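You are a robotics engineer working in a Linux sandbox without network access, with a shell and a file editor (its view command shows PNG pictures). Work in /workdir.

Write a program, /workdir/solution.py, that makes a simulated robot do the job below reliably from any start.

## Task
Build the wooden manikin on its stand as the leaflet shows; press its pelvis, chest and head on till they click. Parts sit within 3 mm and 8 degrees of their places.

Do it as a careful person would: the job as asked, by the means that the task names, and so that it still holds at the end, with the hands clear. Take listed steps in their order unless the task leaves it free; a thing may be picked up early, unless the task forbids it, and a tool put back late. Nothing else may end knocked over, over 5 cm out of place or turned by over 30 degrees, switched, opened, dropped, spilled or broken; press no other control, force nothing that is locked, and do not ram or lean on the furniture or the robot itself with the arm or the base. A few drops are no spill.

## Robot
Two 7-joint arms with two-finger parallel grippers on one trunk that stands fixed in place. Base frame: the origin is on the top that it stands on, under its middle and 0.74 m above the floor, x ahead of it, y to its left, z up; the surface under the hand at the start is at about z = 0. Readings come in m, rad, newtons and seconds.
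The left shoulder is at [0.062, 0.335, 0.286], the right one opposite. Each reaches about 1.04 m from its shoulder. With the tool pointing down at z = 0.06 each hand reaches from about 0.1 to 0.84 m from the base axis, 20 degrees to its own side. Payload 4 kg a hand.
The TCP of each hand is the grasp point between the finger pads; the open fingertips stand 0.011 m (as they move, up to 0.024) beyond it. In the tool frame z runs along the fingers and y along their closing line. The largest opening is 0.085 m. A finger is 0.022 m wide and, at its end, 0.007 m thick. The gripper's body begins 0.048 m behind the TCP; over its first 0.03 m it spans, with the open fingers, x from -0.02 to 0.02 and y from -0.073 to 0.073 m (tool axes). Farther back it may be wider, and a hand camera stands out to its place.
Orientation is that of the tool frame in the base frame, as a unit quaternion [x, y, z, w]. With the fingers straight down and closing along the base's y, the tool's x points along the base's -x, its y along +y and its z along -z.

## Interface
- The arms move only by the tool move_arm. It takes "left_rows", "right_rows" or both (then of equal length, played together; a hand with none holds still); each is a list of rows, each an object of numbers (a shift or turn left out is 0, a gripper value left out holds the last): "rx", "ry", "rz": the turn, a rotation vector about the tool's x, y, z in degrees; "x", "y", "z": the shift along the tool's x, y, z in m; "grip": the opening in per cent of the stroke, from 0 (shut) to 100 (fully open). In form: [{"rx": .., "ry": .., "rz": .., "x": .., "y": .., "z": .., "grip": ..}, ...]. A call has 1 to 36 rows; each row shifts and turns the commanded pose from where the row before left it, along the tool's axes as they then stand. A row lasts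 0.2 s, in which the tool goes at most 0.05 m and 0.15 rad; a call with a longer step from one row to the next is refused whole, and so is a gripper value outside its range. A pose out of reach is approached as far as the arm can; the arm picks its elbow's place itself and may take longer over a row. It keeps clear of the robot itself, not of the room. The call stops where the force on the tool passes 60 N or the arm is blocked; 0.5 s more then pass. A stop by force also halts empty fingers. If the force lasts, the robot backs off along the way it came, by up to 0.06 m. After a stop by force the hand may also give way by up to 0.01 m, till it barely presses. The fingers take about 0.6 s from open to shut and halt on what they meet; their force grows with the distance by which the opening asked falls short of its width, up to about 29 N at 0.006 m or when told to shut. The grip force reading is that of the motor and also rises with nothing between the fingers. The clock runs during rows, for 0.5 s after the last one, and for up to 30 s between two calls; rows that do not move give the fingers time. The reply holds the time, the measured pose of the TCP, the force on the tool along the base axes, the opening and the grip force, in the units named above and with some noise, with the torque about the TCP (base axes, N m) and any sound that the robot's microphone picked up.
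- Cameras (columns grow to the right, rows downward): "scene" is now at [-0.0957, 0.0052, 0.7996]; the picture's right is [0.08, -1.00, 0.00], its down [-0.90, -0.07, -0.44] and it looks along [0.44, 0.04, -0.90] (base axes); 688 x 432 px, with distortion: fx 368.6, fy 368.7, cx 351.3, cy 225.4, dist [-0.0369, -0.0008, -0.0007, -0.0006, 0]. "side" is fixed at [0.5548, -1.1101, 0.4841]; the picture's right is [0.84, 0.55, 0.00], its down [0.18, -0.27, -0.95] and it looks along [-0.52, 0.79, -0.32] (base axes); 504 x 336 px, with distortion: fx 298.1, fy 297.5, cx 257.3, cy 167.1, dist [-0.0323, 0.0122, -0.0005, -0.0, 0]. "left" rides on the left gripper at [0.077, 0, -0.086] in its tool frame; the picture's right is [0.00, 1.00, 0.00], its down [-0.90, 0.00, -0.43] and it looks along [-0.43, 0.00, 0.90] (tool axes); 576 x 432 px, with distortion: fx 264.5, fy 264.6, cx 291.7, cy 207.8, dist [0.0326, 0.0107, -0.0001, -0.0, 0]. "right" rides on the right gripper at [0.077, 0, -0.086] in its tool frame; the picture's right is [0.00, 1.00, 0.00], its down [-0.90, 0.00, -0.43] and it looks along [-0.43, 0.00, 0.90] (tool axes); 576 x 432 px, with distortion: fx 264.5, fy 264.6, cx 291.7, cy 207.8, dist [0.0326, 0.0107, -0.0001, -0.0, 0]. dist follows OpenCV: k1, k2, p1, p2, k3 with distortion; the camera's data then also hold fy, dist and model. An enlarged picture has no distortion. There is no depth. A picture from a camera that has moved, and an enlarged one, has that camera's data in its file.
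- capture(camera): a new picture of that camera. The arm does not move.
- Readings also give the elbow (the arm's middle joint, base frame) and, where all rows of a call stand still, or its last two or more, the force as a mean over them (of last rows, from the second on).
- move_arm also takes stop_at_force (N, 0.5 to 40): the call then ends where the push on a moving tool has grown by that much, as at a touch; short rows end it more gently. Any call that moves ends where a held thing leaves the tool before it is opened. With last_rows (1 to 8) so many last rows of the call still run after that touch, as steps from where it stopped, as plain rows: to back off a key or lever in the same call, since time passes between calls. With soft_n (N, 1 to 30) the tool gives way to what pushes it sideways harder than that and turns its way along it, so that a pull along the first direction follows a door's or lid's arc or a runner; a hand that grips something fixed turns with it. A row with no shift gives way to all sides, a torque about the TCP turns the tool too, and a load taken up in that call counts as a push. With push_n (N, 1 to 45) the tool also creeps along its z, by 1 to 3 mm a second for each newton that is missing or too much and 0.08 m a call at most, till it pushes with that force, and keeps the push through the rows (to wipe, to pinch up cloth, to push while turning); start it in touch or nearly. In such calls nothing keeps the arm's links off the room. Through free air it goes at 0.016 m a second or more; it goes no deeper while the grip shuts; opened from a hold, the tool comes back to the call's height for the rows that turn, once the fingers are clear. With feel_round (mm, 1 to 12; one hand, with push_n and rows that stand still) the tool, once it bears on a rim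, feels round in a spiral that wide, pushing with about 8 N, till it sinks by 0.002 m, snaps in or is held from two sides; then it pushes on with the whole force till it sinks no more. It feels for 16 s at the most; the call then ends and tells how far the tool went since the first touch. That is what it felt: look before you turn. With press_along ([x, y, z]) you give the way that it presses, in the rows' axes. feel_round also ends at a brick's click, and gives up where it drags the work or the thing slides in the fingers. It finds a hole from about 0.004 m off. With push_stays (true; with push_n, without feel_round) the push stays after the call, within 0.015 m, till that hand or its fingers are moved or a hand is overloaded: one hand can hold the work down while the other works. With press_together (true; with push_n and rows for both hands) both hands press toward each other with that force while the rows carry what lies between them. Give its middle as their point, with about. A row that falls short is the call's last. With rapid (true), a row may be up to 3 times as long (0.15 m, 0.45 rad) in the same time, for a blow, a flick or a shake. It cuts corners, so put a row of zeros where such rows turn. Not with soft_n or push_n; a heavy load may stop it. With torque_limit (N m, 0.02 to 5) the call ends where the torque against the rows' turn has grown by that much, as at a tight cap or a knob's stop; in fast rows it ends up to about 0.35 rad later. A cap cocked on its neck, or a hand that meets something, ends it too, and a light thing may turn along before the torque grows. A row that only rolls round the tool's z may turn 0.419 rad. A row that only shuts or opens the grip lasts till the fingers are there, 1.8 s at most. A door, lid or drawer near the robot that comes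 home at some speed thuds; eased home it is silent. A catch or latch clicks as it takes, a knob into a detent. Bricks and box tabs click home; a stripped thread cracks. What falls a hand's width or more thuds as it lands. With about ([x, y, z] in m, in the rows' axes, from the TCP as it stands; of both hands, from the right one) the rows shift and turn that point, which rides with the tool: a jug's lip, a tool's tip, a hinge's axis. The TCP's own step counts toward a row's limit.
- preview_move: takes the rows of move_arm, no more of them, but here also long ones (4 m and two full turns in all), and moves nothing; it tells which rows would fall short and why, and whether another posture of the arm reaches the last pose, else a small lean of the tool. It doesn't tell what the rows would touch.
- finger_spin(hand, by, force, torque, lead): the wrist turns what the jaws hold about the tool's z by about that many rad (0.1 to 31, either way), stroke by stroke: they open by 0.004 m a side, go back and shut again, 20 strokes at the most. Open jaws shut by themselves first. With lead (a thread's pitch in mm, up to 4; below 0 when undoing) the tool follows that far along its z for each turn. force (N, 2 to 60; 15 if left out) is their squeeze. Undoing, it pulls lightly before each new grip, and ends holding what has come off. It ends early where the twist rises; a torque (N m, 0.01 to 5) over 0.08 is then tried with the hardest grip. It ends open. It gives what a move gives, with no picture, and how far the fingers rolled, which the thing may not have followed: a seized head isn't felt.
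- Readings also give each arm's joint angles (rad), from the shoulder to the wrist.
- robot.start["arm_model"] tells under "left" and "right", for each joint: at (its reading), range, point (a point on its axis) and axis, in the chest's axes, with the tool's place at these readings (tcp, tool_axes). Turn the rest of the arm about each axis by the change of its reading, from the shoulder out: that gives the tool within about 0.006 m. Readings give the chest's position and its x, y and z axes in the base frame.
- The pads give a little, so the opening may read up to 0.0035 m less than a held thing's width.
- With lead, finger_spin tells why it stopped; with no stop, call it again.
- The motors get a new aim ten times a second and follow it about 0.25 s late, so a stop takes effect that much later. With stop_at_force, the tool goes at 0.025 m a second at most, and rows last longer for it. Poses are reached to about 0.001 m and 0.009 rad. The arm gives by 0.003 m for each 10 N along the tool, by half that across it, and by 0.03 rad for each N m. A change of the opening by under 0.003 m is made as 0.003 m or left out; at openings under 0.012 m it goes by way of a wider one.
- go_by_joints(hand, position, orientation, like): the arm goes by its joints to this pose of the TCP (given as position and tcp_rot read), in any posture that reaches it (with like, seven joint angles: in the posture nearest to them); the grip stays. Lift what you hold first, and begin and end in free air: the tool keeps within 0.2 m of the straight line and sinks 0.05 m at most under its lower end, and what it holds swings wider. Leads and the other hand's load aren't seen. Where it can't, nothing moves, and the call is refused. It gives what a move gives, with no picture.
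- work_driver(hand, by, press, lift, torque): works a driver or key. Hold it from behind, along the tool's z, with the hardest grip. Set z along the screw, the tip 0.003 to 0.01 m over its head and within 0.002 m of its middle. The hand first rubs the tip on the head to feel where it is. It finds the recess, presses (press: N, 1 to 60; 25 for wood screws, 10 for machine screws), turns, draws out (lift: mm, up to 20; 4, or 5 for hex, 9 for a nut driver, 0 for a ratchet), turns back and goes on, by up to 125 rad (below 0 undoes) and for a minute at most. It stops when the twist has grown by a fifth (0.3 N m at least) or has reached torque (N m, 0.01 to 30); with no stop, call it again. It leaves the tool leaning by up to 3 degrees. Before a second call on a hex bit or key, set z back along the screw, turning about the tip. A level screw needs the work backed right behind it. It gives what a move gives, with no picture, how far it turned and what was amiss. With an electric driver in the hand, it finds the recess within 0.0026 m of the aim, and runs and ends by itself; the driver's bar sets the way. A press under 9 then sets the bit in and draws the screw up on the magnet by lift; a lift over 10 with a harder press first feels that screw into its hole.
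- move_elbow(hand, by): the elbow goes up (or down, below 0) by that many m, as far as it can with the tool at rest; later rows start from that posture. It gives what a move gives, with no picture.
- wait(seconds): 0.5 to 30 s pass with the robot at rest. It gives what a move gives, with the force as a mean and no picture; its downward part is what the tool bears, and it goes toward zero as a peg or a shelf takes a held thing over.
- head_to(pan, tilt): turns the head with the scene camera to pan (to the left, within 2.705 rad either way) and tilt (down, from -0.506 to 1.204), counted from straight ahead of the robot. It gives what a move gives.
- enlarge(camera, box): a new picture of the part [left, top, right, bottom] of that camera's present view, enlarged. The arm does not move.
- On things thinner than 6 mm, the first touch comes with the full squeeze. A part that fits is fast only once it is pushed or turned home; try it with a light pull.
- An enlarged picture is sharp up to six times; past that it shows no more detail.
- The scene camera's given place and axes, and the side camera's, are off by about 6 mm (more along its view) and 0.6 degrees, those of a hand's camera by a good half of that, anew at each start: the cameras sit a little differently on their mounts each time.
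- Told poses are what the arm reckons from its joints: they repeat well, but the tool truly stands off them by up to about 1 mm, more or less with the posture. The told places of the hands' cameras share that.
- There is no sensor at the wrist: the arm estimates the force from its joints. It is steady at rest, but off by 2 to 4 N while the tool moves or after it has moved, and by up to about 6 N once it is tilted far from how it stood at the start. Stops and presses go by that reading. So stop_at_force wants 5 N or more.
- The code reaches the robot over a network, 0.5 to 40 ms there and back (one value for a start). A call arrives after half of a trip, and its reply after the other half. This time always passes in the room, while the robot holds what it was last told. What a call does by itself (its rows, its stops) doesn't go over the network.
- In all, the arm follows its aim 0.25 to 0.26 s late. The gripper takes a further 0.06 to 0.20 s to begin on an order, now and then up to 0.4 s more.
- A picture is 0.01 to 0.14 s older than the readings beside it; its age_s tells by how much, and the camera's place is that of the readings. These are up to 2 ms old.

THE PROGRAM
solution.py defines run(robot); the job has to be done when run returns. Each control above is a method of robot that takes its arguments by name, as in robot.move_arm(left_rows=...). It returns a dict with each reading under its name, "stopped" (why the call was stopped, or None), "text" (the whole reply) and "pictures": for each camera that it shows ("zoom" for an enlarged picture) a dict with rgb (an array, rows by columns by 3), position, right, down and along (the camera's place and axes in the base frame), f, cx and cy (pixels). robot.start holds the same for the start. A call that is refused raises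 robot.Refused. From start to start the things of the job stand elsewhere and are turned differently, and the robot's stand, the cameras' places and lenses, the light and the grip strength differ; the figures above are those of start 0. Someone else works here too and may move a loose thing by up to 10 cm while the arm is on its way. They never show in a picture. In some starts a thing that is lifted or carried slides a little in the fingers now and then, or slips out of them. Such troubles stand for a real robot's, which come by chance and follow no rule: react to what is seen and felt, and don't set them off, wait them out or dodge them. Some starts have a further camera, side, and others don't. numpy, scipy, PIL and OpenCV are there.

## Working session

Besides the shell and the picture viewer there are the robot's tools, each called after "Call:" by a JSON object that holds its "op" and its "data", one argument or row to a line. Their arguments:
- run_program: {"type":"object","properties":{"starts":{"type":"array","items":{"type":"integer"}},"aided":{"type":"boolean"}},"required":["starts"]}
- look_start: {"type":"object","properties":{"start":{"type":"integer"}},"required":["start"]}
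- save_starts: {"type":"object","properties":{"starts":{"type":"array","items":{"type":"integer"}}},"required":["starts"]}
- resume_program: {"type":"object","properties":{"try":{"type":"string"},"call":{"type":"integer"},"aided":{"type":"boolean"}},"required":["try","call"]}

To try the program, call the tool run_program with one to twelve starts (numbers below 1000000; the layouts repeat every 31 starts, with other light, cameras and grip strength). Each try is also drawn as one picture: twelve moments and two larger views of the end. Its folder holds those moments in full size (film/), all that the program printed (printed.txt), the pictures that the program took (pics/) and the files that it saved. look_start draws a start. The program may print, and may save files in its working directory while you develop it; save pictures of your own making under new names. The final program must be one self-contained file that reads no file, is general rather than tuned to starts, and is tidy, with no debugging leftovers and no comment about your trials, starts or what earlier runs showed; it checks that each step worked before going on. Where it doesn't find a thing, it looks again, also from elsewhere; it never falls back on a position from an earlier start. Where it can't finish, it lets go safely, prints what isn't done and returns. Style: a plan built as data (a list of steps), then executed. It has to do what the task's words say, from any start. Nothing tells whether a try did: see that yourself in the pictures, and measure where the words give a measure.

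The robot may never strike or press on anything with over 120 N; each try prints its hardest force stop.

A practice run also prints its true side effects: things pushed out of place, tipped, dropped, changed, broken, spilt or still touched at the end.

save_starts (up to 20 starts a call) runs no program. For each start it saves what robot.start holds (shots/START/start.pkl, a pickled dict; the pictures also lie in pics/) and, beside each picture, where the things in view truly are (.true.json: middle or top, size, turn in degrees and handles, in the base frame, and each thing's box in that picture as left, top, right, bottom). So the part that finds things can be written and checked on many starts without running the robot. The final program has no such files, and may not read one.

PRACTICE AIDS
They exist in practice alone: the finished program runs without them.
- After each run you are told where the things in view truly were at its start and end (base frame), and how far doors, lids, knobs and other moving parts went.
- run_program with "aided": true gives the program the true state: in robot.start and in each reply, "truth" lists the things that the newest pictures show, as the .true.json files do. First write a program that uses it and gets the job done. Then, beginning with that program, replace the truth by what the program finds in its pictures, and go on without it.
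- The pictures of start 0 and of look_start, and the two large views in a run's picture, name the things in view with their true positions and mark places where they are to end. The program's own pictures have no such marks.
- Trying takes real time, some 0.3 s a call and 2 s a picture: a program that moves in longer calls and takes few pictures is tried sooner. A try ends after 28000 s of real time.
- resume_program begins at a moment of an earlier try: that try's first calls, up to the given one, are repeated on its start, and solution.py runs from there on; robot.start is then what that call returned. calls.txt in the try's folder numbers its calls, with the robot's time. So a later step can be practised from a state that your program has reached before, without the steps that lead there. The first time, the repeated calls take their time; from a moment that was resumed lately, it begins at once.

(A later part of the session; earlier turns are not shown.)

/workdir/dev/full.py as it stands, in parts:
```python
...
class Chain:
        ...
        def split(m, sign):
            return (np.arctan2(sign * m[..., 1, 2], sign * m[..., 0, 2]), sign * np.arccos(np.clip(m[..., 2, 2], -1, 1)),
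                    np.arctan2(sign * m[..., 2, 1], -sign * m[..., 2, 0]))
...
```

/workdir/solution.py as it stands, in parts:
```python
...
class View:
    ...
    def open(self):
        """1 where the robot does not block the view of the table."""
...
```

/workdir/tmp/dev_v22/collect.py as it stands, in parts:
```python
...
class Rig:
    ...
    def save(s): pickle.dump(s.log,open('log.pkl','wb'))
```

```bash
cd /workdir && cmp solution.py tmp/final_v22.py && echo same && wc -l solution.py && python -c "import ast;ast.parse(open('solution.py').read());print('parses')" && grep -nE "open\(|pickle|truth|imwrite|\.save\(|TODO|debug" solution.py | head; ls | head -80
```

```text
same
2514 solution.py
parses
372:    def open(self):
2356:    def reopen(self, step):
2383:            self.reopen(step)
2390:            self.reopen(step)
2461:                self.reopen(step)
dev
pics
runs
shots
solution.py
start0
tmp
```

```bash
cd /workdir && ls -d runs/046* && ls runs/046_start85 && for d in runs/046_start*; do echo "== $d"; tail -n 3 $d/printed.txt; done; ls runs/046_start85/film; ls runs/046_start85/pics | tail -8
```

```text
runs/046_start80
runs/046_start81
runs/046_start82
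runs/046_start83
runs/046_start84
runs/046_start85
runs/046_start86
runs/046_start87
runs/046_start88
runs/046_start89
runs/046_start90
runs/046_start91
calls.txt
film
film.png
pics
printed.txt
solution.py
== runs/046_start80
Trouble at 'put on the left shin': the left arm was stopped on its way: stopped (left hand): the held thing left the tool; the commanded pose is now the measured one.
Trouble at 'put on the left forearm': the left hand was stopped: stopped in row 3 (left hand): the held thing left the tool; the commanded pose is now the measured one.
The manikin is built.
== runs/046_start81
The manikin is built.
== runs/046_start82
Trouble at 'put on the right upper arm': the right arm has no free way.
The manikin is built.
== runs/046_start83
Trouble at 'look the figure over': a part has left its place.
The manikin is built.
== runs/046_start84
Trouble at 'find the stand': the right hand falls short of its goal.
Trouble at 'put on the left forearm': the left arm has no free way.
The manikin is built.
== runs/046_start85
Trouble at 'put on the pelvis': the pelvis is no longer where it was.
The manikin is built.
== runs/046_start86
The manikin is built.
== runs/046_start87
Trouble at 'put on the head': no head is to be seen.
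Trouble at 'put on the head': no head is to be seen.
Not done: put on the head; press the head till it clicks; put on the left upper arm; put on the right upper arm; put on the left forearm; put on the right forearm; look the figure over; take the hands away.
== runs/046_start88
Trouble at 'put on the right upper arm': the right arm was stopped on its way: stopped (right hand): the held thing left the tool; the commanded pose is now the measured one.
Trouble at 'put on the right upper arm': the fingers did not close on the upper arm.
The manikin is built.
== runs/046_start89
The manikin is built.
== runs/046_start90
Trouble at 'put on the pelvis': the pelvis cannot be brought to its place as it is held.
Trouble at 'put on the waist': the right arm was stopped on its way: stopped (right hand): the held thing left the tool; the commanded pose is now the measured one.
The manikin is built.
== runs/046_start91
Trouble at 'put on the head': the head does not lie as it seemed to.
The manikin is built.
00_0s.png
01_49s.png
02_113s.png
03_185s.png
04_270s.png
05_426s.png
06_588s.png
07_895s.png
08_1048s.png
09_1232s.png
10_1523s.png
11_1752s.png
984_zoom.json
984_zoom.png
985_zoom.json
985_zoom.png
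988_zoom.json
988_zoom.png
989_zoom.json
989_zoom.png
```

```bash
cd /workdir && ls runs/046_start85/pics/*.png | sed 's#.*/##' | sort -t_ -k1,1n | tail -16; tail -n 25 runs/046_start85/calls.txt | cut -c1-170
python - <<'E'
import glob,os
from PIL import Image, ImageDraw
fs=sorted(glob.glob('/workdir/runs/046_start85/pics/*.png'),key=lambda p:int(os.path.basename(p).split('_')[0]))[-12:]
W,H=480,360
im=Image.new('RGB',(W*4,H*3))
for i,f in enumerate(fs):
    p=Image.open(f).convert('RGB'); p.thumbnail((W,H))
    ImageDraw.Draw(p).text((4,4),os.path.basename(f),fill=(255,0,0))
    im.paste(p,(W*(i%4),H*(i//4)))
im.save('/workdir/tmp/end85_sheet.png')
E
```

```text
1185_zoom.png
1192_zoom.png
1193_zoom.png
1194_left.png
1196_left.png
1198_left.png
1200_left.png
1202_zoom.png
1203_zoom.png
1205_zoom.png
1206_zoom.png
1209_zoom.png
1210_zoom.png
1220_zoom.png
1222_zoom.png
1224_zoom.png
1142 1707.7 s enlarge
1143 1707.8 s enlarge
1144 1708.8 s move_arm
1145 1708.8 s enlarge
1146 1708.9 s enlarge
1147 1710.3 s move_arm
1148 1711.9 s move_arm
1149 1711.9 s enlarge
1150 1711.9 s enlarge
1151 1715.3 s go_by_joints
1152 1718.6 s go_by_joints
1153 1726.7 s go_by_joints
1154 1729.6 s go_by_joints
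1155 1732.8 s go_by_joints
1156 1734.7 s go_by_joints
1157 1735.9 s go_by_joints
1158 1736.7 s move_arm
1159 1739.7 s go_by_joints
1160 1739.7 s enlarge
1161 1744.6 s go_by_joints
1162 1744.6 s enlarge
1163 1747.5 s go_by_joints
1164 1747.5 s enlarge
1165 1749.7 s go_by_joints
1166 1752.0 s go_by_joints
```

View /workdir/tmp/end85_sheet.png

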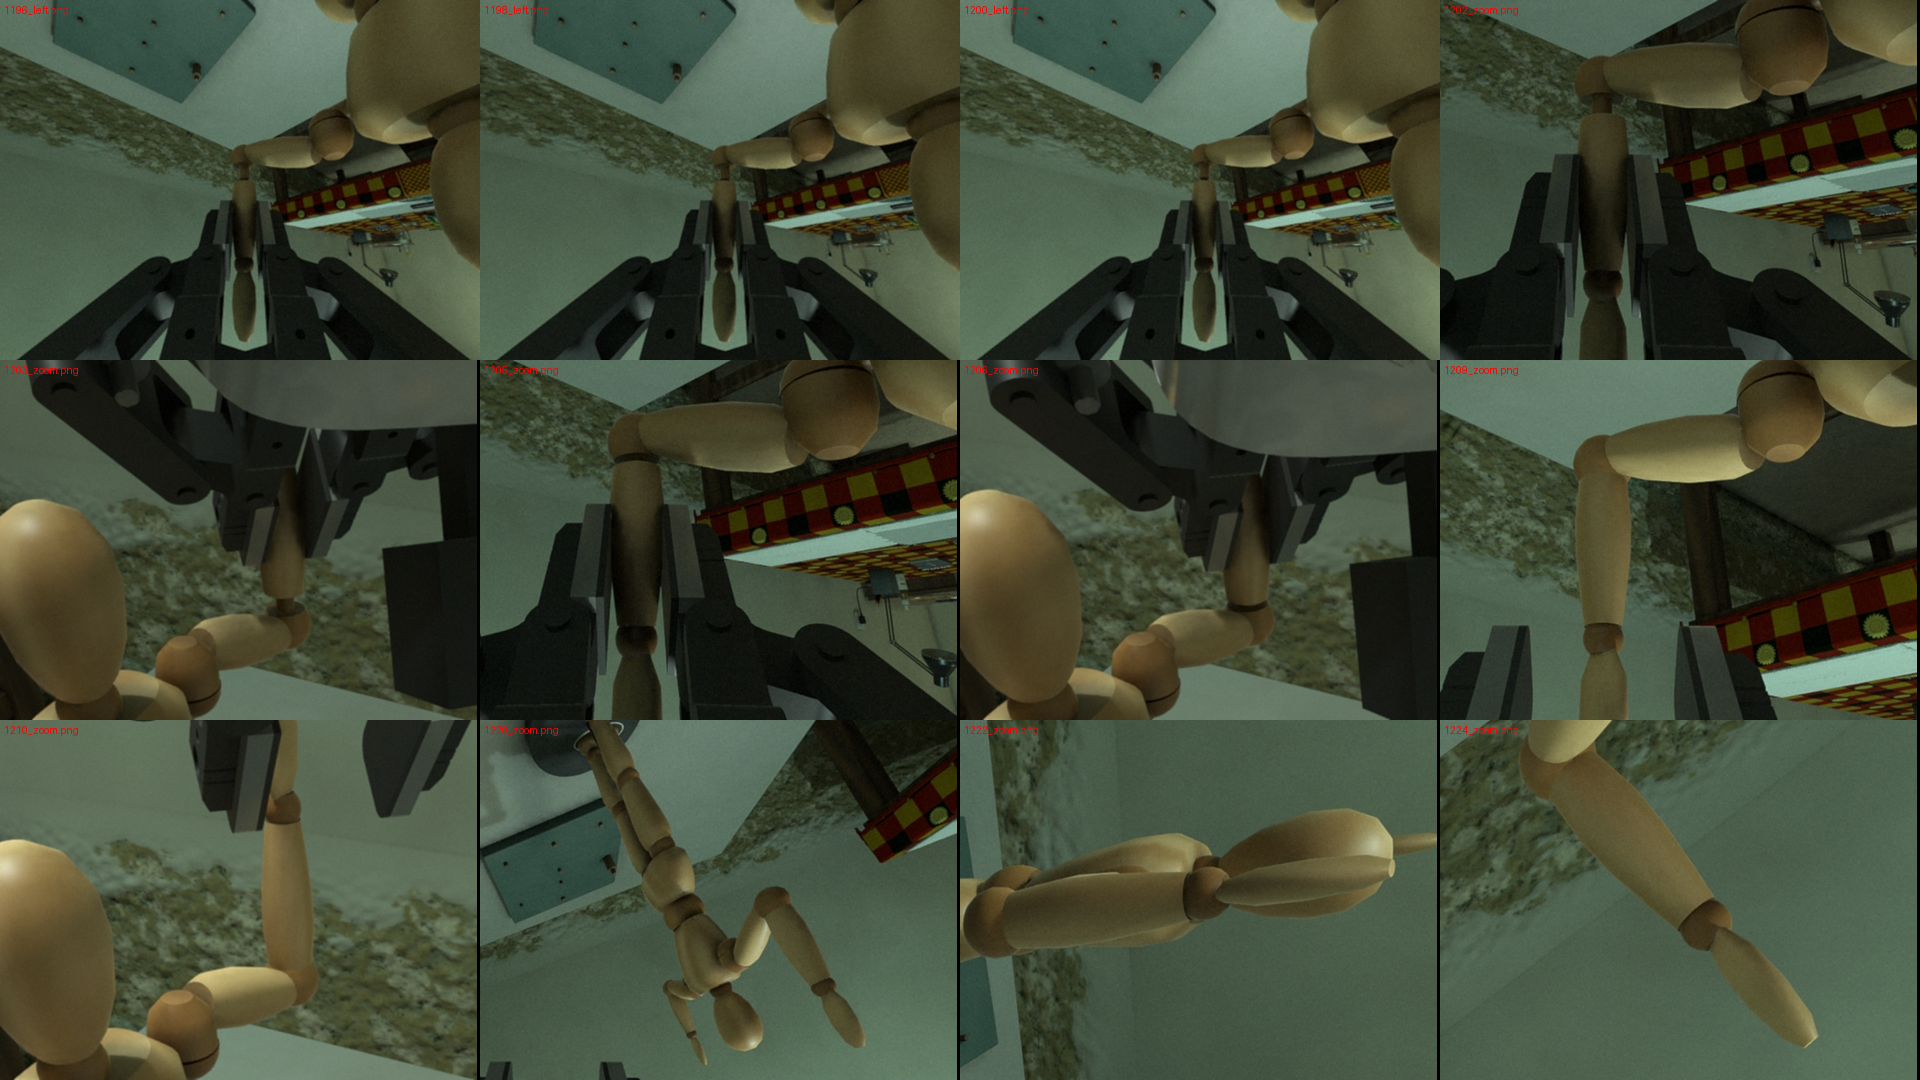

